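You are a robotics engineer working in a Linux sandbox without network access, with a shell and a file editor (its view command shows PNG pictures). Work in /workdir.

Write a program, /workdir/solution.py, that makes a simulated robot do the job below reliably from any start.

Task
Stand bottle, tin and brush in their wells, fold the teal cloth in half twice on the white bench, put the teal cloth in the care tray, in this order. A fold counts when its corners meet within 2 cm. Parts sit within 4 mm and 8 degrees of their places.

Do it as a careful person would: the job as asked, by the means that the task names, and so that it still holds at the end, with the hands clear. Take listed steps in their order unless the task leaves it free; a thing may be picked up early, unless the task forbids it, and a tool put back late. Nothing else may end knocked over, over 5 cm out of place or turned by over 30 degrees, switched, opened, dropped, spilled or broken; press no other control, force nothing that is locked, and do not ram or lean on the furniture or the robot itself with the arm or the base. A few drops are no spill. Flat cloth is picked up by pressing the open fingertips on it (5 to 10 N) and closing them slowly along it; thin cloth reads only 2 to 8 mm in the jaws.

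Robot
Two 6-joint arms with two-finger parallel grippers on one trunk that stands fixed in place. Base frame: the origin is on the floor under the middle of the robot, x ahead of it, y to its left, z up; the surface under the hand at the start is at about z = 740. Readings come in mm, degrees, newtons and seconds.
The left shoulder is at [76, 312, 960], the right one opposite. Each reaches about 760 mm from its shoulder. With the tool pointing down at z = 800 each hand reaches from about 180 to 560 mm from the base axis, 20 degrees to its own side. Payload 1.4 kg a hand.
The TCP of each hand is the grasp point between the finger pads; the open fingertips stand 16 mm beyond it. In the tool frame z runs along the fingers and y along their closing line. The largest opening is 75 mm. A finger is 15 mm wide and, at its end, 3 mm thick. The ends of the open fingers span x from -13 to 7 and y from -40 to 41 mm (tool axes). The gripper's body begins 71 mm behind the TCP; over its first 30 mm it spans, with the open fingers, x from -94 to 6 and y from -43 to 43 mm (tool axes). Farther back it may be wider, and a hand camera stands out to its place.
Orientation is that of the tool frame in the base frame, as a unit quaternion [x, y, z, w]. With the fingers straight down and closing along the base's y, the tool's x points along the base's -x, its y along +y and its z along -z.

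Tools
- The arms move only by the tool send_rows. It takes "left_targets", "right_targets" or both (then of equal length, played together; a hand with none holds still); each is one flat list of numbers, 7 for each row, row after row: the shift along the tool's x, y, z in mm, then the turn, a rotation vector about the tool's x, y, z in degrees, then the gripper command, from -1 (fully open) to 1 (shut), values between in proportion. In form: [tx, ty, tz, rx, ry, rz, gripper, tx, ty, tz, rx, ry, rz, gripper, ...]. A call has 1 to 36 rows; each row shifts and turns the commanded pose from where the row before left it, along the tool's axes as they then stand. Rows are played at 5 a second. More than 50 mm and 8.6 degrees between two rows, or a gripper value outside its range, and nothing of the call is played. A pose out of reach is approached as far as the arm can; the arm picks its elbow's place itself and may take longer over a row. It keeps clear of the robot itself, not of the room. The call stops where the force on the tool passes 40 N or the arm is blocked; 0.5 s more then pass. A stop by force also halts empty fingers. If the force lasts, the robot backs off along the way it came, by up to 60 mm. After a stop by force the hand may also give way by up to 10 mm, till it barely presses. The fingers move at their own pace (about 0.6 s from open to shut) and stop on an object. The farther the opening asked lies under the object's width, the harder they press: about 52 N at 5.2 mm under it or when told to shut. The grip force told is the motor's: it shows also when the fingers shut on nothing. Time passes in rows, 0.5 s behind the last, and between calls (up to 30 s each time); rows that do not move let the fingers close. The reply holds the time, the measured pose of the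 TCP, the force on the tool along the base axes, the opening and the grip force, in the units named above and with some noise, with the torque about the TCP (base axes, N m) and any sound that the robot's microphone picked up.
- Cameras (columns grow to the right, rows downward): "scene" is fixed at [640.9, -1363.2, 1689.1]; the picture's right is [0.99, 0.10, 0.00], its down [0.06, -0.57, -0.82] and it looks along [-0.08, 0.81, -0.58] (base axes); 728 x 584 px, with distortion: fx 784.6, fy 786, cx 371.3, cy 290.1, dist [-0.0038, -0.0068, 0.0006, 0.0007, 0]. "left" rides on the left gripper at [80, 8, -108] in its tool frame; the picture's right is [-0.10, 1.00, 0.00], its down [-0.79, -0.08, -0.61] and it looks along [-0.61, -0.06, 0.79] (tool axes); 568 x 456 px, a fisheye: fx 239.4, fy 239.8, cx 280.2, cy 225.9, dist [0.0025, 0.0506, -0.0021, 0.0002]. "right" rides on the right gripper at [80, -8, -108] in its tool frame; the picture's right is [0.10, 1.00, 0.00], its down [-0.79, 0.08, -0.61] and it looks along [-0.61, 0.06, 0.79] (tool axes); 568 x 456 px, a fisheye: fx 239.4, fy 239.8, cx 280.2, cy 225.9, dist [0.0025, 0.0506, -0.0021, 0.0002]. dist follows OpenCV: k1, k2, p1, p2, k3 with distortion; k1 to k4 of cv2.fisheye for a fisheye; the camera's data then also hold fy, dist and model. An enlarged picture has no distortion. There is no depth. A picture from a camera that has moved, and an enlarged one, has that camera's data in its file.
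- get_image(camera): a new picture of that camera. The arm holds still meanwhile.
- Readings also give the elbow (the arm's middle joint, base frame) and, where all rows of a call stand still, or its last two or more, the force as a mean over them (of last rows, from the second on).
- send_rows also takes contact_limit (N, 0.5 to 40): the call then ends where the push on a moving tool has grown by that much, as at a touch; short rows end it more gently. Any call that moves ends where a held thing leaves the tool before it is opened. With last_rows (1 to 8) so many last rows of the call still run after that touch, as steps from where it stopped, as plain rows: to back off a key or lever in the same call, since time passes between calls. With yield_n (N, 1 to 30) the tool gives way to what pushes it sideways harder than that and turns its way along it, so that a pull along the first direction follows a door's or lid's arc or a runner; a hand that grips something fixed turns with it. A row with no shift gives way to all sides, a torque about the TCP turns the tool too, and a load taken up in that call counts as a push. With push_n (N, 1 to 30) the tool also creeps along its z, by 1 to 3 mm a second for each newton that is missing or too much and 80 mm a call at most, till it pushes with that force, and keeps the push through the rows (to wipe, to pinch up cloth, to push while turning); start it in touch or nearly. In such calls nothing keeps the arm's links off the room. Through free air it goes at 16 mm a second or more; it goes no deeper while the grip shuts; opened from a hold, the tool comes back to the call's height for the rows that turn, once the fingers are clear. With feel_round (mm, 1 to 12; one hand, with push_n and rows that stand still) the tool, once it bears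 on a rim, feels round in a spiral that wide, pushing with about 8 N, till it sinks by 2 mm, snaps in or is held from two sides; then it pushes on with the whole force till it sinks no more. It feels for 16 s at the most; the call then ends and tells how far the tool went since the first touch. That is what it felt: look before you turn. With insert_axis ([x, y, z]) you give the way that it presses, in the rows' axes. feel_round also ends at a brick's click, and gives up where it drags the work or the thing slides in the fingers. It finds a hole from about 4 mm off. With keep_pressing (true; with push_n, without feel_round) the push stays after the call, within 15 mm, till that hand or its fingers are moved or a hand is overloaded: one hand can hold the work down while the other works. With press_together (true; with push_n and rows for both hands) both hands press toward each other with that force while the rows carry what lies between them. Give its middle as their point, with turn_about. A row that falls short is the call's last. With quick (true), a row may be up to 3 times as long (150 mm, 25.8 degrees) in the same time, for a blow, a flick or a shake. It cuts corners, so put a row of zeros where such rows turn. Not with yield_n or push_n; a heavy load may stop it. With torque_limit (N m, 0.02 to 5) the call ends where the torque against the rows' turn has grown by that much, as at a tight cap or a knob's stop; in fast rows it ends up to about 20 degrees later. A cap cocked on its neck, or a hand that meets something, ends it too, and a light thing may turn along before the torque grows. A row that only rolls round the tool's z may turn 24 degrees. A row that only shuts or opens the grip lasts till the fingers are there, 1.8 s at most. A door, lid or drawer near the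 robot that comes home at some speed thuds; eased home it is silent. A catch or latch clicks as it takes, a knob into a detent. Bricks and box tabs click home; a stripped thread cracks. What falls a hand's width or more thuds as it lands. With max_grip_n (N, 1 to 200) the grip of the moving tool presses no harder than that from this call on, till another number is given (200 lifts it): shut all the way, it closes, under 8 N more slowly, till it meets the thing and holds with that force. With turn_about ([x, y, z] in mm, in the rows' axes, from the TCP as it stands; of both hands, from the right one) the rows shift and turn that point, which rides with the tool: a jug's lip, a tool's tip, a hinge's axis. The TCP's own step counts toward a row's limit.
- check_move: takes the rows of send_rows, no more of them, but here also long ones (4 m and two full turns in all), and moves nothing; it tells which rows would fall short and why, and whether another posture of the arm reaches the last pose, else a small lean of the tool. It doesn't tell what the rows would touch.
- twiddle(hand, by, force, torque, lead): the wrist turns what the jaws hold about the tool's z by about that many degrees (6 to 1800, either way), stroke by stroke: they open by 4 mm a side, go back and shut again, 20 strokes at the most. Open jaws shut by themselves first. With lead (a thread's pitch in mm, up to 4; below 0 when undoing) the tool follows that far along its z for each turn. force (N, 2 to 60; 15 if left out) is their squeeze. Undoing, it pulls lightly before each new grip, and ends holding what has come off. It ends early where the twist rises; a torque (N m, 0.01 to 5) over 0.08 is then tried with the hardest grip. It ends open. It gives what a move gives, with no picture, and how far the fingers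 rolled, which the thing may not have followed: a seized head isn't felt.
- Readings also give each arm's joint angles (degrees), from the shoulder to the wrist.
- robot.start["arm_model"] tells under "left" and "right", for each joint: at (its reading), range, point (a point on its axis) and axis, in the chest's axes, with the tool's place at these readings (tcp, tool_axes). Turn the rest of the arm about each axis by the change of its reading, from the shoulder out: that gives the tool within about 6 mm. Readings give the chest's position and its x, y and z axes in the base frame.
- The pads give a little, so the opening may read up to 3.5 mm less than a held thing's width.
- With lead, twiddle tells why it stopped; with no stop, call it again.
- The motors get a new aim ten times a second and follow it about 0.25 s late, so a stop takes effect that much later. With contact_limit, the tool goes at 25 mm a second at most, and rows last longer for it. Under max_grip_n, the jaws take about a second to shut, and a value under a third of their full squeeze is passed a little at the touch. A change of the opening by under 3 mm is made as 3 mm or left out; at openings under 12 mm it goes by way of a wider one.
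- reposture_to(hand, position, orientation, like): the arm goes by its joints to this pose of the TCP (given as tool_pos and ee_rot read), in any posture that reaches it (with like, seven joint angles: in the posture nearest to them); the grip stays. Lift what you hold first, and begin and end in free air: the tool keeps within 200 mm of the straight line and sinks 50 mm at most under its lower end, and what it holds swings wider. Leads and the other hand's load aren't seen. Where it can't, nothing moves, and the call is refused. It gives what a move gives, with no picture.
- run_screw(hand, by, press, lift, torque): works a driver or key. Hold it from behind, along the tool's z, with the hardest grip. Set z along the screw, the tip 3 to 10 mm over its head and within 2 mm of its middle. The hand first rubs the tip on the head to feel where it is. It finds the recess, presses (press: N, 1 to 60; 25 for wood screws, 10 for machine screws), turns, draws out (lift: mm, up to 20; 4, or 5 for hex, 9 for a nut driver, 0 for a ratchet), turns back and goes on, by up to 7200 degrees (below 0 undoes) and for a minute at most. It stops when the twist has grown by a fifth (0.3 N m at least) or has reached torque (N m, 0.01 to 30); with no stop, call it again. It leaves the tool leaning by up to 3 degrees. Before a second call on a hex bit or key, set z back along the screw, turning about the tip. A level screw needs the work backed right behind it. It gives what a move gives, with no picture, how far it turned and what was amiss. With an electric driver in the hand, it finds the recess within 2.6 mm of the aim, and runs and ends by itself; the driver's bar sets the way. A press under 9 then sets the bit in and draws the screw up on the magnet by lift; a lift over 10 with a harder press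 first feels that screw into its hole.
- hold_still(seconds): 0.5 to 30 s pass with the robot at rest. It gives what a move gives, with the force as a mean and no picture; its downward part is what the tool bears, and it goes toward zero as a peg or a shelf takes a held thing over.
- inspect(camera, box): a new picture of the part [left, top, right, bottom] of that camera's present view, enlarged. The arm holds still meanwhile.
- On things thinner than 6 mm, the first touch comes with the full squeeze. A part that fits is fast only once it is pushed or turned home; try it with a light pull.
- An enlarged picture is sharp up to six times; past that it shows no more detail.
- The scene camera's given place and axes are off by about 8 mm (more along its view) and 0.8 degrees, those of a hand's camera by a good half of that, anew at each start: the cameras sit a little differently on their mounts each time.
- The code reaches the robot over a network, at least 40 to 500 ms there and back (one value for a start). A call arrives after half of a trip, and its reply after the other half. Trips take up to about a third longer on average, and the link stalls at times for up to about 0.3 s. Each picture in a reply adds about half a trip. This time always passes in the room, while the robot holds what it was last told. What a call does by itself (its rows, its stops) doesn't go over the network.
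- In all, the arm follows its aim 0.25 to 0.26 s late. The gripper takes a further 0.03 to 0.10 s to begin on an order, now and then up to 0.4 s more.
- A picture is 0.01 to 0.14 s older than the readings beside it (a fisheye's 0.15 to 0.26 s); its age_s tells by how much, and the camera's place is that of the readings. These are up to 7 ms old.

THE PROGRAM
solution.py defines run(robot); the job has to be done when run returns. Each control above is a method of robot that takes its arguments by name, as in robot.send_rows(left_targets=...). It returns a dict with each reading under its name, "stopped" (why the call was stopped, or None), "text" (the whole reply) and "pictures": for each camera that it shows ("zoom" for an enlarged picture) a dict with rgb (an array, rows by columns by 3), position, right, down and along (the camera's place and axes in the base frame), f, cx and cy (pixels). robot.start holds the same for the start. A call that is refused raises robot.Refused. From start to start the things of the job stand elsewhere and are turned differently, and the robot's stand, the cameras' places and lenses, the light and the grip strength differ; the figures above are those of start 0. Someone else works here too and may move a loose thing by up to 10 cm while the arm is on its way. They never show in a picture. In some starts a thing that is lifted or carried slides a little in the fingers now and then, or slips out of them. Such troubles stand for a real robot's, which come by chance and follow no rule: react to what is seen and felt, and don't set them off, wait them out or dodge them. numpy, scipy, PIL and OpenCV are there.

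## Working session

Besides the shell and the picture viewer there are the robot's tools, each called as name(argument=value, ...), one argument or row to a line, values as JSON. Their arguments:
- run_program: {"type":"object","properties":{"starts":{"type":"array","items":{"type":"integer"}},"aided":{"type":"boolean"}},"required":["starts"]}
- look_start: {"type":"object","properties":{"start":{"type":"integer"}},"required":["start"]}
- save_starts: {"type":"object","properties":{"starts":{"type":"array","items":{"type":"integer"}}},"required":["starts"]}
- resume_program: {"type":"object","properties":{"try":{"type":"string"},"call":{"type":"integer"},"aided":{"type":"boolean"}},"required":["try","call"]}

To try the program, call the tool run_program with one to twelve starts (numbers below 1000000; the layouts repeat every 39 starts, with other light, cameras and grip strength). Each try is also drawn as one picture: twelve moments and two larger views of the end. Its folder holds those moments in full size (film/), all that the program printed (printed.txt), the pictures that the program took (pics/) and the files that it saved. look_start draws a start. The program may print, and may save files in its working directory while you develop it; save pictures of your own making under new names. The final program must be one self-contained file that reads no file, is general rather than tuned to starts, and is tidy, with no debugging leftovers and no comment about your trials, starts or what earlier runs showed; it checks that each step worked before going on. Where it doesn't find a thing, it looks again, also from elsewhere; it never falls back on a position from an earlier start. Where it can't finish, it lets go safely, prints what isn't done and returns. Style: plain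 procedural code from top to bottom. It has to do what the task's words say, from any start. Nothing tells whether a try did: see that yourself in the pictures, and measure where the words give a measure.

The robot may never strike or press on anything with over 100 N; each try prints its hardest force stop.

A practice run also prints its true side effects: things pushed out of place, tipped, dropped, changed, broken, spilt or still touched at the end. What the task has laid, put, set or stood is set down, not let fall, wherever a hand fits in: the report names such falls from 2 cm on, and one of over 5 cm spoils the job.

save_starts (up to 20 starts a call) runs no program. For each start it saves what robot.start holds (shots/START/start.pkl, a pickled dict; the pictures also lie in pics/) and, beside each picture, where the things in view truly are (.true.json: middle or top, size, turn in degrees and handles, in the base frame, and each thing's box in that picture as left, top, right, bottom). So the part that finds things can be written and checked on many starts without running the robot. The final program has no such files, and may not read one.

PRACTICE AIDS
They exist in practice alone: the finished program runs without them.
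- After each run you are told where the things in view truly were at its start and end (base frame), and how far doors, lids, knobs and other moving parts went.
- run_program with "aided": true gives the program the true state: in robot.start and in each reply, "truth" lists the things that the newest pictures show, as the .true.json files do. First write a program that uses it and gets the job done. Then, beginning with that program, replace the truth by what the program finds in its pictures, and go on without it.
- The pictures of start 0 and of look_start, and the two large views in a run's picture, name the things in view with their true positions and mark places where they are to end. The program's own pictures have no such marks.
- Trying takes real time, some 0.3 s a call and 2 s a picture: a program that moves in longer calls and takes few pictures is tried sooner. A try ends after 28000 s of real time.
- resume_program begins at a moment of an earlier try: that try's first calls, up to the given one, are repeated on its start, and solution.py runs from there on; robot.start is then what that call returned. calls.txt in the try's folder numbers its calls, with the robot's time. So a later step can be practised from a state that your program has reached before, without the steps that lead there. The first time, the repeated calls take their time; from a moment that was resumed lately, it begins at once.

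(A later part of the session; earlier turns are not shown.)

```bash
cd /workdir && cat src/e_wells.py; cat dev/m20.py dev/mk.sh dev/v.sh dev/w.sh dev/lib.py dev/m28.py
```

```text
# ---------------------------------------------------------------- standing the things in their wells

# How far a thing may be from where it is thought to be: on a level top, anyhow, and in the fingers.
ON_LEVEL = np.array([6, 6, 1.5, 1.5, 1.5, 8])
ANYHOW = np.array([10, 10, 8, 10, 10, 10])
IN_HAND = np.array([5, 1, 5, 1.5, 8, 1.5])
WIDE = (12, 7, 4, 2, 1)


def zoom_on(robot, camera, points, margin):
    return close_up(robot, camera, np.concatenate([points + margin * d for d in np.r_[np.eye(3), -np.eye(3)]]))


def refit(robot, camera, name, pose):
    """The pose of a thing that lies free near pose, fitted in an enlarged picture; None where it is not there."""
    cam = zoom_on(robot, camera, points_at(name, pose), 14.0)
    sunk = WELLS[name][2] if norm(pose[0] - well_of(name)[0]) < 10 else -1.0
    found, agree = fit_thing(cam, name, pose, ON_LEVEL, reaches=WIDE[1:], sunk=sunk)
    if agree < 0.75:
        other, better = fit_thing(cam, name, pose, ANYHOW, reaches=WIDE, sunk=sunk)
        if better > max(agree + 0.15, 0.7):
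            found, agree = other, better
    log_fit('free', name, found, [agree])  #DEV
    points = points_at(name, found)
    return found if agree > 0.55 and -10 < points[:, 2].min() - BENCH < (32 if tray_gap(points) < 10 else 13) else None


def search(robot, camera, name, places):
    """Looks for a thing at these places in a new picture. Gives its pose or None."""
    cam = picture(robot, camera)
    for toppled in (False, True) if name == 'bottle' else (False,):
        left = places
        for _ in range(3):
            guess, score = spot_thing(cam, name, left, toppled)
            log('spot', name, camera, toppled, None if guess is None else guess[0], score)  #DEV
            if score < 0.55:
                break
            found = refit(robot, camera, name, guess)
            if found:
                return found
            left = left[norm(left - at(middle_of(name, guess), BENCH)) > 30]
    return None


def find_thing(robot, name):
    """Looks for a thing all over the bench, with the scene camera and then from the hands. Gives whether it found it."""
    views = [('scene', None)] + [(s, leaned(s, (at(arm_base(s) + r * along(a * SIGN[s]), BENCH + 205), tool(a * SIGN[s] + turn))))
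                                 for s in SIDES for r, a, turn in ((260, 0, 0), (400, 10, 0), (400, -25, 40), (300, -50, 0))]
    for camera, pose in views:
        park(robot, [s for s in SIDES if s != camera])
        if pose:
            travel(robot, {camera: pose})
            wait(robot, [camera])
        found = search(robot, camera, name, bench_points((480, 720), 3.0))
        if found:
            S['things'][name] = found
            return True
    S['things'].pop(name, None)
    return False


def look_again(robot, side, name):
    """Looks from a hand for a thing at or round its last place. Gives whether it found it."""
    pose = S['things'][name]
    picture(robot, side)
    found = refit(robot, side, name, pose) or search(robot, side, name, level_grid(at(pose[0], BENCH), (140, 140), 2.5).reshape(-1, 3))
    S['things'][name] = found or pose
    return found is not None


def shift_with(grip, name, old, new):
    """The hand's pose after a thing has turned out to lie at new instead of old."""
    axes = long_axis(name, old), long_axis(name, new)
    turn = rotv([0, 0, 0 if axes[0] is None or axes[1] is None else wrap(heading(axes[1]) - heading(axes[0]), 180)])
    return middle_of(name, new) + turn @ (grip[0] - middle_of(name, old)), turn @ grip[1]


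def holds(side):
    return width(side) > 8 and squeeze(side) > 15


def seen_in_hand(robot, side, name, held):
    """The pose of a held thing in the hand, which it may have slid or turned in."""
    hand = where(side)
    pose, pads = onto(hand, held), hand[0] + 8 * hand[1][:, 2]
    cam = zoom_on(robot, side, points_at(name, pose), 8.0)
    fits = [fit_thing(cam, name, pose, IN_HAND, hand[1], pads)]
    if fits[0][1] < 0.7:
        drops = range(0, 70, 10) if name == 'bottle' else (0, 8)
        cam = zoom_on(robot, side, np.r_[points_at(name, pose), points_at(name, raised(pose, -drops[-1]))], 18.0)
        guesses = [shifted(raised(pose, -drop), np.array([0, 0, 0, 0, turn, 0.0]), hand[1], pads) for drop in drops for turn in (0, -14, 14)]
        fits += [fit_thing(cam, name, guess, 2 * IN_HAND, hand[1], pads, WIDE) for guess in guesses]
    pose, agree = max(fits, key=lambda f: f[1])
    log_fit('held', name, pose, [fits[0][1], agree], within(held, within(hand, pose)))  #DEV
    return within(hand, pose) if agree > 0.5 else held


def back_off(robot, side, name):
    take_up([side], 0.5)
    move(robot, {side: leaned(side, backed(where(side), BACK_OFF[name]), 0.0, 12)}, step=12)


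def pick(robot, side, name, grip):
    """Takes hold of a thing, looking at it on the way there. Gives its pose in the hand, or None."""
    planned, aim = S['things'][name], grip
    set_grip(robot, [side], 75)
    for stage in ('over', 'before', 'at'):
        before = backed(aim, BACK_OFF[name])
        if stage == 'at':
            found = not any(correct(robot, {side: backed(aim, by)}, step=12.0) for by in (14.0, 1.0))
            found = found and refit(robot, side, name, S['things'][name])
            S['things'][name] = found or S['things'][name]
        else:
            go_to(robot, {side: over(side, before) if stage == 'over' else before})
            wait(robot, [side])
            found = look_again(robot, side, name) or stage == 'over'
        last, aim = aim, shift_with(grip, name, planned, S['things'][name])
        if not found or row_count(last, aim, 12.0, 8.0) > 1 or upright(planned) != upright(S['things'][name]):
            return back_off(robot, side, name) if stage == 'at' else None
    settle(robot, {side: aim}, 1.3, 2)
    held = within(where(side), found)
    set_grip(robot, [side], 0)
    if not holds(side):
        wait(robot, [side], 2)
    if not holds(side) or abs(width(side) - THICKNESS[name]) > 7:
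        set_grip(robot, [side], 75, 2)
        return back_off(robot, side, name)
    return held[0] - [0, middle_of(name, held)[1], 0], held[1]


def sag_of(side):
    return max((S['aim'][side][0] - reading(side)[0])[2], 0.0)


def hoist(robot, side, name, held):
    """Lifts a held thing just clear of the bench, or of the tray where that is under it. Gives the hand's pose there."""
    points = points_at(name, onto(where(side), held))
    pose = raised(where(side), max(BENCH + (36 if tray_gap(points, 999.0) < 12 else 21) - points[:, 2].min(), 0.0))
    for _ in range(3):
        if where(side)[0][2] < pose[0][2] - 4 and holds(side):
            move(robot, {side: leaned(side, raised(pose, sag_of(side)), 1.0, 24)}, step=8)
    return pose


def bring(robot, side, name, held, goal, lift):
    """Carries a held thing to lift over goal. Gives its pose in the hand, or None where it is lost, and whether it got there."""
    for _ in range(4):
        start = hoist(robot, side, name, held)
        if not holds(side):
            break
        held = seen_in_hand(robot, side, name, held)
        if points_at(name, onto(where(side), held))[:, 2].min() < BENCH + 9:
            continue
        value, _, pose = best_place(side, name, goal, held, lift)
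        if value < -8 and goal[1] is not None:
            break
        end = raised(pose, lift)
        if not move(robot, {side: carry_way(side, name, held, start, end, sag_of(side))}, step=22):
            correct(robot, {side: leaned(side, end, 3.0, 10)})
        if not holds(side):
            break
        picture(robot, side)
        held = seen_in_hand(robot, side, name, held)
        if norm(onto(where(side), held)[0] - goal[0] - lift * UP) < 16:
            return held, True
    if not holds(side):
        S['things'][name] = standing(at(onto(where(side), held)[0], BENCH), heading(onto(where(side), held)[1][:, 0]))
    return held if holds(side) else None, False


def lower(robot, side, pose, heights):
    """Lets a loaded hand down onto pose by steps, righting it on the way. Gives how far over pose it came to rest."""
    for height in heights:
        correct(robot, {side: raised(pose, height)}, step=6.0)
    nudge(robot, {side: -(where(side)[0][2] - pose[0][2] + 3) * UP}, step=3.5)
    return where(side)[0][2] - pose[0][2]


def release(robot, side, name):
    """Lets what the thing stands on bear the load, opens and draws back."""
    here, there = S['aim'][side], raised(reading(side), -1.5)
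    rows = straight(here, there, 1 + int(row_count(here, there, 5.0, 2.0)))
    play(robot, {side: [(*pose, S['grip'][side]) for pose in rows]})
    set_grip(robot, [side], THICKNESS[name] + 14, 2)
    back_off(robot, side, name)


def set_down(robot, side, name, held, goal):
    """Stands a held thing at a free place, or straight under the hand where it can't get there. Gives whether it stands."""
    held, there = bring(robot, side, name, held, goal, 21)
    if held:
        pose = best_place(side, name, goal, held, 21)[2]
        if not there:
            pose = raised(where(side), BENCH - points_at(name, onto(where(side), held))[:, 2].min())
        lower(robot, side, pose, (10, 4))
        foot, axes = onto(where(side), held)
        S['things'][name] = standing(at(foot, CLOTH_LEVEL), heading(axes[:, 0]))
        release(robot, side, name)
    return held is not None


def offset_from(cam, place, pose):
    """How far pose lies beside place, once it is slid along the line of sight to the level of place."""
    line = pose[0] - cam['position']
    return pose[0] - place[0] - line * (pose[0][2] - place[0][2]) / line[2]


def seen_well(robot, side, name, held, guess, span):
    """The pose of the well under a held thing with the picture that shows it; None where it is not there."""
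    cam = zoom_on(robot, side, np.r_[around(guess, 36, 20), points_at(name, (guess, well_of(name)[1]))[::3]], 9.0)
    well, agree = fit_well(cam, name, covers(cam, name, onto(where(side), held)), guess, span)
    log_fit('well', name, well, [agree], within(well_of(name), well))  #DEV
    return (standing(well[0], heading(well[1][:, 0])) if agree > 0.6 else None), cam


def nearest_place(side, name, goal, held, lift):
    return min(places_for(side, name, goal, held), key=lambda option: row_count(where(side), raised(option[1], lift), 10.0, 1.0))


def centre_brush(robot, side, held, well):
    """Slides the brush, whose bristles have play in their well, to the middle of it."""
    for _ in range(3):
        held = seen_in_hand(robot, side, 'brush', held)
        seen, cam = seen_well(robot, side, 'brush', held, well[0], 3.0)
        if not seen or not holds(side):
            break
        off = offset_from(cam, nearest_place(side, 'brush', seen, held, 0)[0], onto(where(side), held))
        log('centre', off)  #DEV
        if not 1.3 < norm(off) < 9:
            break
        settle(robot, {side: (where(side)[0] - off + 0.5 * UP, where(side)[1])}, 0.7, 3)


def seat(robot, name, held):
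    """Stands the thing in the right hand in its well, else on the cloth. Gives whether it has set it down."""
    side, depth = 'right', WELLS[name][2] - 4
    for attempt in range(4):
        held, there = bring(robot, side, name, held, well_of(name), 34)
        well = seen_well(robot, side, name, held, well_of(name)[0], 9.0)[0] if there else None
        if not well:
            break
        pose = nearest_place(side, name, well, held, 34)[1]
        pose = pose[0] + min(attempt, 1) * 1.5 * along(120 * attempt), pose[1]
        short = lower(robot, side, pose, (26, depth + 5, depth + 1.5))
        if 3 < short < depth - 4:
            nudge(robot, {side: -8 * UP}, step=2.0)
        log('short', short, where(side)[0] - pose[0])  #DEV
        if holds(side) and short < depth - 4:
            if name == 'brush':
                centre_brush(robot, side, held, well)
            release(robot, side, name)
            S['things'][name] = well
            if look_again(robot, side, name):
                off = offset_from(S[side + '_view'], well, S['things'][name])
                log('seated?', off, S['things'][name][0][2] - well[0][2], vec_of(within(well, S['things'][name])[1]))  #DEV
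                if norm(off) < 7 and S['things'][name][1][2, 2] > np.cos(np.radians(6)):
                    S['things'][name] = well_of(name)
                    S['seated'].append(name)
            return True
    return held is not None and set_down(robot, side, name, held, handover_spots()[0])


def stand_in_well(robot, name):
    """Takes a thing to its well, by way of the cloth where the right hand can't do it alone. Gives whether it is there."""
    known = handed = False
    for _ in range(12):
        if not known and not find_thing(robot, name):
            break
        side = 'right'
        value, grip, goal = best_grip(side, name, [well_of(name)], 34)
        if value < (-8 if handed else 2):
            options = [(*best_grip(s, name, handover_spots(), 21), s) for s in SIDES]
            value, grip, goal, side = max(options, key=lambda option: option[0])
        log('PLAN', name, side, value, S['things'][name][0], goal[0])  #DEV
        if value < -12:
            break
        park(robot, [s for s in SIDES if s != side])
        planned = S['things'][name]
        held = pick(robot, side, name, grip)
        if not held:
            known, handed = norm(S['things'][name][0] - planned[0]) > 12, False
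            S['missed'] += [] if known else [(side, grip)]
            continue
        known = handed = seat(robot, name, held) if goal[1] is not None else set_down(robot, side, name, held, goal)
        if name in S['seated']:
            return True
        if not known:
            set_grip(robot, [side], 75)
            go_to(robot, {side: over(side, where(side))})
            known = look_again(robot, side, name)
        if goal[1] is not None:
            find_tray(robot)
    return False


job = run


def run(robot):
    try:
        job(robot)
    finally:
        finish_dev()
#!/bin/bash
# dev build: parts + dev helpers + given main
cd /workdir; cat src/[a-x]_*.py src/y_dev.py "$@" > solution.py; python3 -m py_compile solution.py && wc -l solution.py
#!/bin/bash
cd /workdir; echo -e "\n\nVAR = $2" > dev/var.py; dev/mk.sh dev/saved.py dev/var.py dev/f2.py dev/$1.py > /dev/null
#!/bin/bash
cd /workdir; echo -e "\n\nVAR = $2" > dev/var.py; dev/mk.sh dev/saved.py dev/f3.py dev/var.py dev/$1.py > /dev/null
import glob,os,json
_cwd=os.getcwd(); os.makedirs('/tmp/w',exist_ok=True); _src=''.join(open(f).read() for f in sorted(glob.glob('/workdir/src/[a-y]_*.py'))); os.chdir('/tmp/w'); open('/tmp/w/all.py','w').write(_src); exec(compile(_src,'/tmp/w/all.py','exec')); os.chdir(_cwd)
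np.set_printoptions(suppress=True,precision=1,linewidth=200)
def load_run(d):
    D=pickle.load(open(d+'/dev.pkl','rb')); files=sorted(f for f in glob.glob(d+'/pics/*.png') if not os.path.basename(f).startswith('000'))
    out=[]
    for (n,name,cam,tr),f in zip(D['pics'],files):
        cam=dict(cam); cam['rgb']=cv2.imread(f)[:,:,::-1].copy(); cam['n']=n; cam['name']=name; cam['truth']=tr; cam['file']=f
        if 'model' not in cam and name!='scene' and 'white' not in cam: cam['white']=white_of([c for c in out if c['name']==name and 'model' in c][-1])
        out.append(cam)
    return out,D['S']
def show(ims,cols=3,w=500,name='/workdir/dev/last.png'):
    DEV['snaps']=ims; sheet(cols,w,name)
def dots(im,uv,col=(255,0,0),r=1.0):
    for u,v in np.asarray(uv).reshape(-1,2):
        if abs(u)<1e4 and abs(v)<1e4: cv2.circle(im,(int(u*16),int(v*16)),int(r*16),col,-1,16,4)
    return im


def run(robot):
    import os, re
    n = int(re.search(r'start(\d+)', os.getcwd()).group(1)); k = n // 39
    try:
        begin(robot)
        assert get_bearings(robot)
        log_cloth('surveyed')
        DEV['bias'] = VAR[k % len(VAR)]
        log('PAR', DEV['bias'])
        say('done', fold_and_stow(robot))
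        let_go(robot)
    finally:
        finish_dev()
```

```bash
cd /workdir && cat src/d_survey.py
```

```text
# ---------------------------------------------------------------- the cloth and the tray in pictures

CLOTH_SIDE = 343.0
CLOTH_LEVEL = BENCH + 1.5
TEAL = 0.22
TRAY_HALF = (145.0, 111.0)
TRAY_FLOOR = BENCH + 4.0
# For each well: its middle along and across the tray, its rim's height over the bench, its outer half sizes and corner radius.
WELLS = {'bottle': (110.0, 81.5, 24.0, 25.0, 25.0, 25.0),
         'tin': (110.0, 23.5, 17.0, 29.0, 29.0, 29.0),
         'brush': (110.0, -58.0, 18.0, 19.4, 44.4, 2.5)}


def in_tray(tray, points):
    """Points given along, across and over the tray (x, y, yaw), in the base frame."""
    return np.asarray(points, float) @ rotv([0, 0, tray[2]]).T + at(tray, BENCH)


def tray_edges():
    """Points on the tray's top edge and on the wells' rims, their inward normals, and which belong to rims."""
    points, inward = rounded_box(*TRAY_HALF, 12.0, 5.0)
    parts = [(points + 23.0 * UP, inward, np.zeros(len(points), bool))]
    for x, y, z, hx, hy, r in WELLS.values():
        points, inward = rounded_box(hx, hy, r, 3.0)
        parts.append((points + [x, y, z], inward, np.ones(len(points), bool)))
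    return [np.concatenate(column) for column in zip(*parts)]


def tray_hits(cam, tray, reach, rims=True):
    """The tray's edges as found in a picture: model points, pixels and normals."""
    local, inward, rim = tray_edges()
    points, inward = in_tray(tray, local), inward @ rotv([0, 0, tray[2]]).T
    tangents = np.cross(inward, UP)
    light = colours(cam).mean(2)
    hits, n, rise = edge_search(cam, -light, points, tangents, inward, reach)
    ok = ~rim & (rise > 0.04) & (np.sum(unit(cam['position'] - points) * inward, 1) > 0.1)
    ok &= (sample(light, hits - 3 * n) > 0.5) & (sample(light, hits + 3 * n) < 0.7)
    if rims:
        rim_hits, rim_n, rise = edge_search(cam, light, points, tangents, inward, reach)
        hits[rim], n[rim] = rim_hits[rim], rim_n[rim]
        ok |= rim & (rise > 0.012) & (sample(light, rim_hits + 3 * rim_n) < 0.8)
    ok &= ~behind_hand(cam, hits)
    return local[ok], hits[ok], n[ok], rim[ok]


def spot_tray(cam):
    """The tray as the grey rectangle with bench all round it: x, y and yaw, or None."""
    res = 4.0
    grid = level_grid(np.array([520.0, 0.0, BENCH + 14]), (480, 760), res)
    c = sample(colours(cam), project(cam, grid))
    light, teal = c.mean(2), tealness(c) > 0.2
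    grey = (light > 0.08) & (light < 0.62) & (np.ptp(c, axis=2) < 0.45 * c.max(2)) & ~teal
    bench = (light > 0.62) | teal
    patch = level_grid(np.zeros(3), (220, 220), res)
    best = (0.0, None)
    for yaw in range(-90, 90, 5):
        d = np.max(np.abs(patch @ rotv([0, 0, yaw]))[..., :2] - TRAY_HALF, axis=2)
        inside, ring = (d < -4).astype(np.float32), ((d > 6) & (d < 34)).astype(np.float32)
        score = cv2.filter2D(grey.astype(np.float32), -1, inside / inside.sum(), borderType=cv2.BORDER_CONSTANT)
        score *= cv2.filter2D(bench.astype(np.float32), -1, ring / ring.sum(), borderType=cv2.BORDER_CONSTANT)
        k = np.unravel_index(np.argmax(score), score.shape)
        if score[k] > best[0]:
            best = score[k], np.array([*grid[k][:2], yaw])
    return best[1] if best[0] > 0.5 else None


def fit_tray(cam, tray, reaches):
    """The tray's place fitted to its edges, and how many points on the wells' rims agree with it."""
    start, agree = np.array(tray, float), 0
    for reach in reaches:
        local, hits, n, rim = tray_hits(cam, tray, reach, rims=reach < 6)
        if len(local) < 20:
            return tray, 0
        fit = least_squares(lambda x: np.r_[np.sum((project(cam, in_tray(x, local)) - hits) * n, 1), (x - start) / 20],
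                            tray, loss='cauchy', f_scale=max(0.7, reach / 5))
        tray, agree = fit.x, int(np.sum(rim & (np.abs(fit.fun[:-3]) < 1.5)))
    return tray, agree


def cloth_mask(cam):
    """The largest teal patch of a picture."""
    mask = cv2.morphologyEx((tealness(colours(cam)) > cam.get('teal', TEAL)).astype(np.uint8), cv2.MORPH_OPEN, np.ones((3, 3)))
    count, labels, stats, _ = cv2.connectedComponentsWithStats(mask)
    return labels == 1 + np.argmax(stats[1:, cv2.CC_STAT_AREA]) if count > 1 else mask > 0


def cloth_rim(cam, step=2.0):
    """Evenly spaced points counterclockwise round the cloth as seen, and which of them lie against bare bench."""
    contours = cv2.findContours(cloth_mask(cam).astype(np.uint8), cv2.RETR_EXTERNAL, cv2.CHAIN_APPROX_NONE)[0]
    if not contours or max(len(c) for c in contours) < 60:
        return np.zeros((0, 3)), np.zeros(0, bool)
    uv = gaussian_filter1d(max(contours, key=len)[:, 0].astype(float), 1.2, axis=0, mode='wrap')
    points = on_level(cam, uv, CLOTH_LEVEL)
    if cv2.contourArea(points[:, :2].astype(np.float32), True) < 0:
        points = points[::-1]
    run = np.r_[0, np.cumsum(norm(np.diff(points, axis=0)))]
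    marks = np.linspace(0, run[-1], int(np.clip(run[-1] / step, 20, 3000)), endpoint=False)
    points = np.stack([np.interp(marks, run, points[:, i]) for i in range(3)], -1)
    hits, n, ok = cloth_hits(cam, points, rim_tangents(points), 3)
    return np.where(ok[:, None], on_level(cam, hits, CLOTH_LEVEL), points), ok


def rim_tangents(points):
    return unit(np.roll(points, -2, 0) - np.roll(points, 2, 0))


def cloth_hits(cam, points, tangents, reach):
    c = colours(cam)
    hits, n, rise = edge_search(cam, -c[..., 0], points, tangents, np.cross(UP, tangents), reach)
    inner, outer = sample(c, hits + 4 * n), sample(c, hits - 4 * n)
    return hits, n, (rise > 0.03) & (tealness(inner) > cam.get('teal', TEAL) - 0.02) & (tealness(outer) < 0.12) & (outer[:, 0] > 0.42)


def rim_corner(points, ok, toward):
    """The cloth's corner that stands out most in this direction, and whether both its edges are in plain view."""
    k = int(np.argmax(points @ toward))
    lines, seen = [], True
    for sense in (-1, 1):
        span = (k + sense * np.arange(2, 11)) % len(points)
        mid = points[span, :2].mean(0)
        normal = np.linalg.svd(points[span, :2] - mid)[2][1]
        lines.append([*normal, normal @ mid])
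        seen &= bool(ok[span].mean() > 0.6)
    lines = np.array(lines)
    if abs(np.linalg.det(lines[:, :2])) > 0.5:
        corner = at(np.linalg.solve(lines[:, :2], lines[:, 2]), CLOTH_LEVEL)
        if norm(corner - points[k]) < 6:
            return corner, seen
    return points[k], False


def rim_corners(points, ok):
    """The four corners (near left, near right, far right, far left) and which of them are in plain view."""
    yaw = wrap(cv2.minAreaRect(points[:, :2].astype(np.float32))[2], 90)
    found = [rim_corner(points, ok, along(yaw + a)) for a in (135, -135, -45, 45)]
    return np.array([f[0] for f in found]), np.array([f[1] for f in found])


def side_lengths(corners):
    return norm(corners - np.roll(corners, -1, 0))


def hides(side, pose, points):
    """How far the arm keeps off the scene camera's lines of sight to these points."""
    eye = S['scene_view']['position']
    joints = np.vstack([links(side, joints_for(side, *pose)[0]), pose[0]])
    body = np.concatenate([np.linspace(a, b, 6) for a, b in zip(joints, joints[1:])]) - eye
    return norm(np.cross(body[:, None], unit(points - eye)[None])).min() - 60


def park_pose(side, points, rank=0):
    """A pose high over the near edge of the bench at which the arm hides the least of these points, or the next best."""
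    poses = [(at(arm_base(side) + r * along(-SIGN[side] * a), 1000.0), tool(-SIGN[side] * a, 8))
             for r in (190, 260) for a in ((0, -25, 25) if side == 'left' else (0, -25, -50, -75, 25))]
    poses.sort(key=lambda pose: 0.01 * (abs(pose[0][1] - arm_base(side)[1]) - pose[0][0]) - min(hides(side, pose, points), 30))
    return poses[rank]


def bench_points(half=(240, 480), step=60.0):
    return level_grid(np.array([520.0, 30.0, BENCH]), half, step).reshape(-1, 3)


def park(robot, sides, points=None, rank=0):
    poses = {s: park_pose(s, bench_points() if points is None else points, rank) for s in sides}
    ways = {s: [over(s, where(s)), pose] if where(s)[0][2] < SAFE - 15 else [pose] for s, pose in poses.items()
            if row_count(where(s), pose, 20.0, 10.0) > 1}
    if ways:
        travel(robot, ways)


def survey(robot):
    """Finds the tray and the open cloth, and rights the scene camera by their sizes. Gives whether it did."""
    cam = picture(robot, 'scene')
    rim, ok = cloth_rim(cam)
    if len(rim) < 300:
        return False
    cloth_cam = close_up(robot, 'scene', np.r_[rim + [15, 15, 0], rim - [15, 15, 0]])
    corners, seen = rim_corners(*cloth_rim(cloth_cam))
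    whole = seen & np.roll(seen, -1)
    if not whole.any() or np.abs(side_lengths(corners) - CLOTH_SIDE).max() > 50:
        return False
    corner_pixels = project(cloth_cam, corners)

    def cloth_misfit(x):
        lengths = side_lengths(on_level(moved(cloth_cam['told'], x), corner_pixels, CLOTH_LEVEL))
        return np.r_[whole * (lengths - CLOTH_SIDE) / 1.2, x[:3] / 8, x[3:6] / 0.5]
    x = least_squares(cloth_misfit, np.zeros(6), loss='soft_l1').x
    S['scene_view'] = moved({**cam, **cam['told']}, x)
    tray = spot_tray(S['scene_view'])
    if tray is None:
        return False
    tray_cam = close_up(robot, 'scene', around(at(tray, BENCH), 180, 24))
    fits = [fit_tray(moved({**tray_cam, **tray_cam['told']}, x), tray + [0, 0, turn], (40, 24, 12, 8, 5, 3)) for turn in (0, 90, 180, -90)]
    tray, agree = max(fits, key=lambda f: f[1])
    if agree < 30:
        return False
    x = np.r_[x, tray]
    for reach in (5, 3):
        local, hits, n, _ = tray_hits(moved({**tray_cam, **tray_cam['told']}, x), x[6:], reach)
        x = least_squares(lambda x: np.r_[cloth_misfit(x), np.sum((project(moved(tray_cam['told'], x), in_tray(x[6:], local)) - hits) * n, 1) / 2],
                          x, loss='soft_l1').x
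    log('survey', agree, x, cloth_misfit(x)[:4])  #DEV
    S['scene_error'], S['tray'] = x[:6], np.array([*x[6:8], wrap(x[8])])
    S['scene_view'] = moved({**cam, **cam['told']}, x)
    rim, ok = cloth_rim(moved({**cloth_cam, **cloth_cam['told']}, x))
    S['corners'] = rim_corners(rim, ok)[0]
    ok &= cKDTree(S['corners']).query(rim)[0] > 7
    S['outline'] = rim[ok], rim_tangents(rim)[ok]
    return True


# ---------------------------------------------------------------- fitting the errors of the arms

FINGERTIPS = np.array([[5.5, -39.15, 16.0], [5.5, 40.35, 16.0]])


def finger_points(opening):
    """Corner points of each finger in the tool frame."""
    shape = np.array([[6, 0, 16], [6, 3.5, 16], [-9, 0, 16], [-9, 3.5, 16], [7, 0, 0], [7, 9, 0], [-20, 0, -2], [-20, 9, -2],
                      [7, 0, -58], [7, 27, -52], [-62, 0, -58], [-62, 27, -52]], float)
    return [(shape + [0, opening / 2, 0]) * [1, sense, 1] for sense in (-1, 1)]


def hand_mask(cam):
    """The part of a hand's picture that the hand itself may cover."""
    if 'hand_mask' not in cam:
        mask = np.zeros(cam['rgb'].shape[:2], np.uint8)
        p, R = cam['hand']
        body = np.array([[x, y, z] for x in (-94, 7) for y in (-46, 46) for z in (-58, -100)], float)
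        for part in (*finger_points(cam['opening']), body):
            edges = (part[:, None, None] + (part[None, :, None] - part[:, None, None]) * np.linspace(0, 1, 6)[:, None]).reshape(-1, 3)
            edges = edges[(edges @ R.T + p - cam['position']) @ cam['along'] > 10]
            cv2.fillConvexPoly(mask, cv2.convexHull(np.round(project(cam, edges @ R.T + p)).astype(np.int32)), 1)
        size = 2 * int(cam['f'] / 100) + 1
        cam['hand_mask'] = cv2.dilate(mask, np.ones((size, size)))
    return cam['hand_mask']


def behind_hand(cam, uv):
    return sample(hand_mask(cam), uv) > 0 if 'hand' in cam else np.zeros(len(uv), bool)


def spot_fingertip(cam, guess):
    """The pixel of the point of a dark finger that stands up into the picture near guess, or None."""
    uv = np.stack(np.meshgrid(np.arange(-30, 30, 0.25), np.arange(-34, 34, 0.25)), -1) + guess
    light = cv2.GaussianBlur(cam['rgb'].max(2).astype(np.float32), (0, 0), 0.6)
    patch = cv2.remap(light, uv[..., 0].astype(np.float32), uv[..., 1].astype(np.float32), cv2.INTER_CUBIC)
    dark, bright = np.percentile(patch[-30:], 8), np.median(patch[:100])
    labels = cv2.connectedComponents((patch < (dark + bright) / 2).astype(np.uint8))[1]
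    if bright < 2.2 * dark or not labels[-1].any():
        return None
    finger = labels == np.bincount(labels[-1][labels[-1] > 0]).argmax()
    top = np.nonzero(finger.any(1))[0][0]
    if not (8 < top < 225 and 18 < finger[top + 12].sum() < 34 and 42 < finger[top + 40].sum() < 60):
        return None
    return np.array([uv[top + 6][finger[top + 6], 0].mean(), uv[top, 0, 1]])


def sight(cam, rough):
    """The camera's pose from the cloth's outline and the tray in its picture, with its weight; None where they don't show."""
    points, tangents = S['outline']
    spread = np.array([25, 25, 15, 4, 4, 4.0])
    x = np.zeros(6)
    if rough:
        rim, ok = cloth_rim(cam, 8.0)
        if ok.sum() < 30:
            return None
        uv, tree = project(cam, rim[ok]), cKDTree(points)
        for scale in (25, 8, 3):
            x = least_squares(lambda x: np.r_[tree.query(on_level(moved(cam, x), uv, CLOTH_LEVEL))[0], x / spread],
                              x, loss='cauchy', f_scale=scale, x_scale=spread, diff_step=None, max_nfev=40).x
    for reach in (8, 4, 2):
        now = moved(cam, x)
        hits, n, ok = cloth_hits(now, points[::2], tangents[::2], reach)
        model, hits, n = points[::2][ok], hits[ok], n[ok]
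        if reach < 8:
            now['hand_mask'] = hand_mask(cam)
            local, more, more_n, _ = tray_hits(now, S['tray'], reach, rims=False)
            model, hits, n = np.r_[model, in_tray(S['tray'], local)], np.r_[hits, more], np.r_[n, more_n]
        if len(model) < 70:
            return None
        fit = least_squares(lambda x: np.r_[np.sum((project(moved(cam, x), model) - hits) * n, 1), x / spread],
                            x, loss='cauchy', f_scale=max(0.5, reach / 5))
        x = fit.x
    if np.median(np.abs(fit.fun[:-6])) > 0.45:
        return None
    doubt = np.linalg.inv(fit.jac.T @ fit.jac) * 1.5 + np.diag([0.9, 0.9, 0.9, 0.17, 0.17, 0.17]) ** 2
    seen = moved(cam, x)
    return seen['position'], axes_of(seen), np.linalg.inv(np.linalg.cholesky(doubt))


def learn(cam):
    """Adds what a hand's picture tells of that arm's errors and fits them anew. Gives the picture with the camera righted."""
    side = cam['side']
    if cam['opening'] > 74:
        p, R = cam['reading']
        for tip in FINGERTIPS:
            uv = spot_fingertip(cam, project(cam['told'], p + R @ tip))
            if uv is not None:
                S['tips'][side].append((tip, rays(cam['told'], uv) @ axes_of(cam['told']).T))
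    seen = sight(cam, len(S['sightings'][side]) < 3) if 'outline' in S else None
    if seen:
        S['sightings'][side].append((cam['told'], cam['reading'], *seen))

    def misfit(errors):
        out = [errors / ERROR_SPREAD]
        for told, pose, position, axes, weight in S['sightings'][side]:
            model = as_mounted(side, told, pose, errors)
            out.append(weight @ np.r_[position - model['position'], vec_of(axes.T @ axes_of(model))])
        mounted = as_mounted(side, cam['told'], cam['reading'], errors)
        p, R = true_pose(side, cam['reading'], errors)
        out += [(unit(axes_of(mounted) @ (p + R @ tip - mounted['position'])) - ray)[:2] / 0.004 for tip, ray in S['tips'][side][:12]]
        return np.concatenate(out)
    S['errors'][side] = least_squares(misfit, S['errors'][side], loss='soft_l1', f_scale=2.0, x_scale=ERROR_SPREAD, max_nfev=12).x
    righted = as_mounted(side, {**cam, **cam['told']}, cam['reading'], S['errors'][side])
    righted.pop('hand_mask', None)
    righted['hand'] = true_pose(side, cam['reading'])
    log_learn(cam, righted, seen)  #DEV
    return righted


def calibrate(robot, side):
    """Looks at the cloth from several postures of one arm. Gives whether enough of them told where the hand is."""
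    middle, s = S['corners'].mean(0), SIGN[side]
    far = at(S['tray'], 0) + [40, 40, 0] if side == 'right' else middle + [20, 230, 0]
    views = [(middle + [-110, 110 * s, 0], -25 * s, 0), (middle + [-70, -20 * s, 0], -10 * s, 30),
             (middle + [-130, 170 * s, 0], -95 * s, 0), (far, -50 * s, 15), (middle + [-120, 30 * s, 0], 45 * s, 0)]
    for place, yaw, pitch in views:
        travel(robot, {side: leaned(side, (at(place, BENCH + 175), tool(yaw, pitch)), 8)})
        wait(robot, [side])
        learn(picture(robot, side))
    return len(S['sightings'][side]) >= 3


def find_tray(robot):
    """Finds the tray anew in the scene camera's view. Gives whether it did."""
    for rank in range(3):
        park(robot, SIDES, around(at(S['tray'], BENCH), 130), rank)
        guess = S['tray']
        if rank:
            guess = spot_tray(picture(robot, 'scene'))
            if guess is None:
                continue
            guess[2] = S['tray'][2] + wrap(guess[2] - S['tray'][2], 180)
        cam = close_up(robot, 'scene', around(at(guess, BENCH), 180, 24))
        tray = fit_tray(cam, guess, (24, 12, 8, 5, 3) if rank else (12, 8, 5, 3))[0]
        local, hits, n, rim = tray_hits(cam, tray, 3)
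        fits = np.abs(np.sum((project(cam, in_tray(tray, local)) - hits) * n, 1)) < 1.5
        log('find_tray', rank, tray, np.sum(fits & ~rim), np.sum(fits & rim))  #DEV
        if np.sum(fits) > 70:
            S['tray'] = tray
            return True
    return False


def cloth_in_place(robot):
    """Whether the cloth's outline still lies where the survey saw it."""
    points, tangents = S['outline']
    return cloth_hits(close_up(robot, 'scene', points), points, tangents, 3)[2].mean() > 0.6


def get_bearings(robot):
    """Surveys the bench and fits the errors of both arms. Gives whether it did."""
    picture(robot, 'scene')
    for rank in range(4):
        park(robot, SIDES, rank=rank)
        if survey(robot):
            S['sightings'] = {s: [] for s in SIDES}
            told = []
            for side in SIDES:
                told.append(calibrate(robot, side))
                park(robot, [side], rank=rank)
            if all(told) and cloth_in_place(robot):
                return True
    return False
```

```bash
cd /workdir && grep -n -E "PLAN|FIT held|DONE" runs/062_start37/log.txt | head -20; sed -n '/PLAN bottle/,/DONE bottle/p' runs/062_start37/log.txt | cut -c1-210 | head -70
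```

```text
67:PLAN bottle left 25.15327680876394 [446.7 271.3 739.6] [433.4 -85.1 741.5]
87:  FIT held bottle [0.84, 0.84] foot [440.4 270.9 760.4] tilt [ 0.7 -0.2] change [-0.6 -0.1 -0.5] [-0.7  0.2 -0.1] true [435.0, 262.0, 818.0] tilt 1 err [ 6.1  8.6 -0.6]
93:  FIT held bottle [0.15, 0.96] foot [438.6 -66.8 746.5] tilt [-7.1 -8.9] change [ -7.1  14.6 -23.7] [11.2  0.2  0.8] true [429.0, -81.0, 799.0] tilt 12 err [2.6 5.3 3.3]
97:  FIT held bottle [0.93, 0.93] foot [434.  -60.2 763.8] tilt [ -5.9 -10.3] change [ 0.1 -0.6 -0.2] [-0.1  0.1  0.2] true [425.0, -77.0, 816.0] tilt 12 err [3.1 6.6 3.6]
102:  FIT held bottle [0.92, 0.92] foot [433.5 -84.9 761.8] tilt [ 0.2 -0.1] change [-0.4  0.8 -0.5] [0.1 0.2 0. ] true [429.0, -93.0, 816.0] tilt 1 err [4.7 8.  2.8]
109:PLAN bottle right 25.2401826646706 [437.5 -89.1 741.5] [ 555.9 -235.2  744. ]
131:PLAN bottle right 21.62395017413057 [415.9 -85.3 761.1] [ 555.9 -235.2  744. ]
153:  FIT held bottle [0.7, 0.71] foot [413.  -88.8 784.8] tilt [-25.   51.6] change [0.9 1.6 0.6] [-0.2  0.  -0.1] true [386.0, -46.0, 781.0] tilt 91 err [2.2 8.5 3. ]
159:  FIT held bottle [0.6, 0.6] foot [ 554.4 -235.4  780.7] tilt [-0.6  0.9] change [-0.8 -1.3  3.3] [-1.5 -0.1  0.1] true [556.0, -241.0, 835.0] tilt 2 err [-2.2  6.5  2.7]
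174:DONE bottle 156.3
180:PLAN tin left 25.736386734085194 [568.1 248.8 739.9] [433.4 -10.1 741.5]
200:  FIT held tin [0.85, 0.85] foot [563.  250.5 759.6] tilt [ 1.2 -0.6] change [0.4 0.6 0. ] [0.3 0.  0. ] true [557.0, 243.0, 775.0] tilt 1 err [6.3 7.4 0.5]
206:  FIT held tin [0.63, 0.64] foot [432.6  -9.8 763.6] tilt [ 0.1 -0.1] change [ 0.6 -0.2 -0. ] [ 0.1 -0.2 -0. ] true [429.0, -16.0, 777.0] tilt 0 err [3.6 6.2 2.6]
213:PLAN tin right 23.156462322565158 [433.8 -10.7 741.5] [ 555.2 -293.2  744. ]
234:  FIT held tin [0.82, 0.82] foot [425.   -9.3 761.2] tilt [0.9 0.6] change [-1.1  0.   0. ] [-0.1  0.   0.1] true [425.0, -19.0, 775.0] tilt 1 err [0.3 9.9 2.2]
239:  FIT held tin [0.89, 0.89] foot [ 555.8 -293.5  780.6] tilt [-0.1  0.3] change [0.8 0.1 0.9] [ 0.1 -0.2 -0. ] true [557.0, -300.0, 796.0] tilt 0 err [-1.2  6.6  0.6]
254:DONE tin 232.0
260:PLAN brush left 24.82675463692863 [487.2 371.7 740.5] [433.4 -10.1 741.5]
276:PLAN brush left 24.721417447364797 [427.8 412.7 739.3] [433.4 -10.1 741.5]
297:  FIT held brush [0.91, 0.91] foot [424.6 411.3 761.4] tilt [ 0.5 -0.2] change [ 0.3 -0.5 -0.1] [0.3 0.1 0.4] true [418.0, 402.0, 780.0] tilt 1 err [ 6.7  9.3 -0.6]
PLAN bottle left 25.15327680876394 [446.7 271.3 739.6] [433.4 -85.1 741.5]
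  #47 t60.9 l n1 p[ 319.4  298.9 1000.2] d[-0.6 -0.7 -0.1] dR[-0.   0.2  0. ] F[-0.1 -0.4  1.1] w75.1 g0.0  
  #48 t62.6 l n5 p[411.5 273.  917.5] d[-1.4  0.2  2.6] dR[-0.2 -0.3  0.2] F[ 0.3 -0.3  1.7] w75.1 g0.1  
  #49 t63.5 l n1 p[411.4 273.1 917.6] d[-1.1  0.2  1.9] dR[-0.1 -0.2  0. ] F[-0.3  1.1  0.5] w75.1 g0.1  
  #50 picture left 
  #51 picture left zoom
  FIT free bottle [0.89] foot [446.3 270.4 738.7] tilt [-0.5 -0.3]  true [440.0, 261.0, 797.0] tilt 0 err [ 5.8  9.1 -1.3]
  #52 t65.3 l n2 p[412.2 272.8 873.1] d[0.7 0.  2.2] dR[-0.2 -0.3  0.1] F[ 0.5 -0.3  2.9] w75.1 g0.1  
  #53 t66.2 l n1 p[412.2 273.  873.2] d[0.5 0.2 1.6] dR[-0.1 -0.2  0. ] F[-0.2  0.1  1.6] w75.1 g0.0  
  #54 picture left 
  #55 picture left zoom
  FIT free bottle [0.92] foot [447.  269.8 738.1] tilt [-0.4 -0.3]  true [440.0, 261.0, 797.0] tilt 0 err [ 6.6  8.5 -1.9]
  #56 t68.7 l n6 p[433.6 270.5 815.3] d[-2.8  0.3 -1. ] dR[-0.2  0.2  0.1] F[-0.9  0.3  2.2] w75.1 g0.0  
  #57 t69.8 l n2 p[442.2 269.6 806.7] d[-2.9 -0.1 -0.3] dR[-0.3  0.5  0.2] F[-2.9  0.   1.1] w75.1 g0.0  
  #58 picture left zoom
  FIT free bottle [0.89] foot [447.4 269.6 739. ] tilt [-0.6 -0.3]  true [440.0, 261.0, 797.0] tilt 0 err [ 6.8  8.4 -1.1]
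  #59 t72.0 l n1 p[442.6 270.1 807. ] d[-2.5  0.4  0. ] dR[0.1 0.3 0. ] F[ 0.8  0.3 -0.3] w38.4 g57.4  
  #60 t73.3 l n3 p[437.1 270.7 822.4] d[-5.4  0.6 -6.9] dR[ 0.2  1.3 -0.1] F[-0.1  0.1 -4.1] w38.4 g58.2  
  #61 t74.2 l n1 p[437.1 270.3 828.7] d[-5.4  0.2 -7.4] dR[ 0.2  1.4 -0.1] F[ 2.4 -0.6 -2.3] w38.4 g57.8  
  #62 picture left zoom
  FIT held bottle [0.84, 0.84] foot [440.4 270.9 760.4] tilt [ 0.7 -0.2] change [-0.6 -0.1 -0.5] [-0.7  0.2 -0.1] true [435.0, 262.0, 818.0] tilt 1 err [ 6.1  8.6 -0.6]
  #63 t80.6 l n26 p[431.6 -79.7 838.7] d[1.4 2.8 0.5] dR[ 0.5 -0.1  0.5] F[-1.2  2.4 -0.6] w36.0 g58.2  
  #64 t81.5 l n1 p[431.2 -80.4 838.4] d[2.4 4.9 8.1] dR[ 0.8 -0.3  0.6] F[ 3.7 -2.9  6.2] w36.0 g57.8  
  #65 picture left 
  #66 picture left zoom
  #67 picture left zoom
  FIT held bottle [0.15, 0.96] foot [438.6 -66.8 746.5] tilt [-7.1 -8.9] change [ -7.1  14.6 -23.7] [11.2  0.2  0.8] true [429.0, -81.0, 799.0] tilt 12 err [2.6 5.3 3.3]
  #68 t84.8 l n4 p[427.6 -74.6 843.7] d[ -3.6   5.8 -13.3] dR[1.4 1.1 0.1] F[-0.7  0.9 -1.7] w36.0 g57.9  
  #69 t85.9 l n2 p[428.4 -75.5 855.8] d[ -2.8   5.  -14.5] dR[1.4 1.  0.1] F[-0.4 -0.1 -1.8] w36.0 g57.8  
  #70 picture left zoom
  FIT held bottle [0.93, 0.93] foot [434.  -60.2 763.8] tilt [ -5.9 -10.3] change [ 0.1 -0.6 -0.2] [-0.1  0.1  0.2] true [425.0, -77.0, 816.0] tilt 12 err [3.1 6.6 3.6]
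  #71 t89.1 l n10 p[434.1 -79.9 865.2] d[-3.4  3.8 -5.3] dR[ 1.2  0.6 -0.1] F[-2.1  1.9 -1.4] w36.0 g58.1  
  #72 t90.4 l n2 p[437.5 -84.3 855.7] d[-3.4  3.3 -5.4] dR[1.2 0.7 0.1] F[ 1.5 -1.2  0.2] w36.0 g58.2  
  #73 picture left 
  #74 picture left zoom
  FIT held bottle [0.92, 0.92] foot [433.5 -84.9 761.8] tilt [ 0.2 -0.1] change [-0.4  0.8 -0.5] [0.1 0.2 0. ] true [429.0, -93.0, 816.0] tilt 1 err [4.7 8.  2.8]
  #75 t92.2 l n2 p[437.3 -83.4 844.5] d[-3.2  4.1 -6.3] dR[1.1 0.5 0.3] F[ 1.6 -1.6  0.2] w36.0 g58.3  
  #76 t93.1 l n1 p[437.3 -84.1 842.5] d[-3.   4.3 -3.2] dR[0.9 0.6 0.1] F[-2.9  2.4  0.2] w36.0 g58.2  
  #77 t94.4 l n3 p[440.1 -86.8 840.9] d[-0.2  1.5  5.5] dR[ 0.2 -0.2  0.1] F[ 2.1 -1.4  2.6] w36.0 g57.8  
  #78 t95.3 l n1 p[440.2 -86.6 841.7] d[0.1 0.2 2.3] dR[-0.  -0.1  0. ] F[ 1.7 -1.6  1.8] w36.0 g57.7  
  #79 t96.6 l n2 p[439.7 -85.9 841.3] d[-0.4  0.9  1.9] dR[0.1 0.  0.2] F[-1.   0.1  0.1] w54.1 g0.1  
  #80 t98.7 l n7 p[427.6 -54.6 899.3] d[ 0.8 -1.2 -4.9] dR[ 0.1 -0.1  0. ] F[ 1.1 -1.7 -0.1] w54.1 g0.0  
PLAN bottle right 25.2401826646706 [437.5 -89.1 741.5] [ 555.9 -235.2  744. ]
  #81 t103.9 l n14 p[321.6 297.7 997.3] d[ 1.6 -2.3 -2.7] dR[-0.  -0.  -0.8] F[-2.9  1.6 -2.8] w54.1 g0.0  
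  #82 t104.8 r n1 p[ 317.8 -300.7  999.4] d[-1.6 -0.7 -0.7] dR[-0.   0.4 -0.1] F[0.1 0.4 0.4] w75.1 g0.0  
  #83 t107.5 r n10 p[ 418.  -100.   915.1] d[-1.  -0.6  0.1] dR[-0.2  0.2  0. ] F[-2.5 -2.2 -0.6] w75.1 g0.1  
  #84 t108.4 r n1 p[ 418.  -100.1  915.2] d[-0.7 -0.5  0.2] dR[-0.1  0.1  0. ] F[-2.3 -0.9 -0.6] w75.1 g0.1  
  #85 picture right 
  #86 picture right zoom
  FIT free bottle [0.0] foot [437.5 -89.1 741.5] tilt [0. 0.]  true [389.0, -44.0, 760.0] tilt 91 err [ 48.5 -45.1  38.5]
  #87 picture right 
spot bottle right False [ 372.5 -162.8  740. ] 0.7241444810915213
  #88 picture right zoom
  FIT free bottle [0.0] foot [ 372.5 -162.8  740. ] tilt [0. 0.]  true [389.0, -44.0, 760.0] tilt 91 err [ -16.5 -118.8   37. ]
spot bottle right False [ 361.2 -116.6  740. ] 0.6147942033485003
  #89 picture right zoom
  FIT free bottle [0.1] foot [ 359.6 -120.4  739.8] tilt [-0.  -0.3]  true [389.0, -44.0, 760.0] tilt 91 err [-29.4 -76.7  36.8]
spot bottle right False [422.5 -64.1 740. ] 0.4398886636248734
spot bottle right True [441.8  21.2 760. ] 0.8477604471792992
  #90 picture right zoom
  FIT free bottle [0.0] foot [441.8  21.2 760. ] tilt [49.6 28.6]  true [389.0, -44.0, 760.0] tilt 91 err [102.2  93.7   0. ]
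spot bottle right True [421.  -83.4 760. ] 0.8415850328234729
  #91 picture right zoom
  FIT free bottle [0.84] foot [415.9 -85.3 761.1] tilt [-24.8  51.6]  true [389.0, -44.0, 760.0] tilt 91 err [ 2.2 10.   0.2]
PLAN bottle right 21.62395017413057 [415.9 -85.3 761.1] [ 555.9 -235.2  744. ]
  #92 t119.2 r n1 p[ 418.4 -100.1  915.6] d[-0.3 -0.5  0.6] dR[-0.1  0.  -0.1] F[1.6 1.2 0. ] w75.1 g0.1  
  #93 t123.0 r n15 p[377.7  -4.3 916.6] d[ 1.1 -0.4  1.5] dR[ 0.2 -0.3 -0.4] F[-1.3 -3.4 -1.9] w75.1 g0.1  
  #94 t123.9 r n1 p[377.6  -4.3 916.4] d[ 0.7 -0.3  0.9] dR[ 0.2 -0.2 -0.3] F[-1.6 -2.1 -0.8] w75.1 g0.0  
  #95 picture right 
  #96 picture right zoom
```

```bash
cd /workdir && python3 - <<'E'
import sys; sys.path.insert(0,'dev')
from ed import edit
import inspect; print(inspect.getsource(edit))
E
python3 dev/a53.py 20 | tail -20
```

```text
def edit(path,pairs):
    s=open(path).read()
    for a,b in pairs:
        assert a in s, a
        s=s.replace(a,b,1)
    open(path,'w').write(s)

   slide bottle left [-0. -1. -8.] [-0. -1.  0.] z14 n[18, 1]
035_start7 6
   slide tin left [ -4.  -0. -17.] [-1.  3.  0.] z1 n[1, 2, 1]
038_start11 6
   slide bottle left [-9.  1.  4.] [ 1.  8. -1.] z27 n[2, 1, 3, 2]
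   slide bottle left [12. -1. -2.] [ -1. -10.  -1.] z24 n[26, 2]
038_start14 5
   slide tin right [4. 4. 9.] [ 1. -1. -0.] z28 n[1, 1, 1, 4]
038_start17 4
   LOST tin right  n21 p[ 384.2 -135.5  821.2] 38.9  stopped in row 10 ( ->  [371.0, -63.0, 764.0] tilt 87 err [ 13.
038_start24 6
   slide bottle left [ -3.  -1. -15.] [-0. -0.  0.] z3 n[1, 1, 3]
038_start7 7
   slide brush left [  0.  -1. -16.] [-2. -1.  0.] z7 n[26, 1]
062_start10 7
   slide bottle right [ -4.  -2. -22.] [ 1.  1. -0.] z2 n[1, 1, 3, 2]
   LOST tin left  n27 p[352.  142.8 799.8] 42.3  stopped in row 11 ( ->  [339.0, 180.0, 757.0] tilt 1 err [ 16.5
062_start37 8
   slide bottle left [ -7.  15. -24.] [11.  0.  1.] z6 n[26, 1]
44
```

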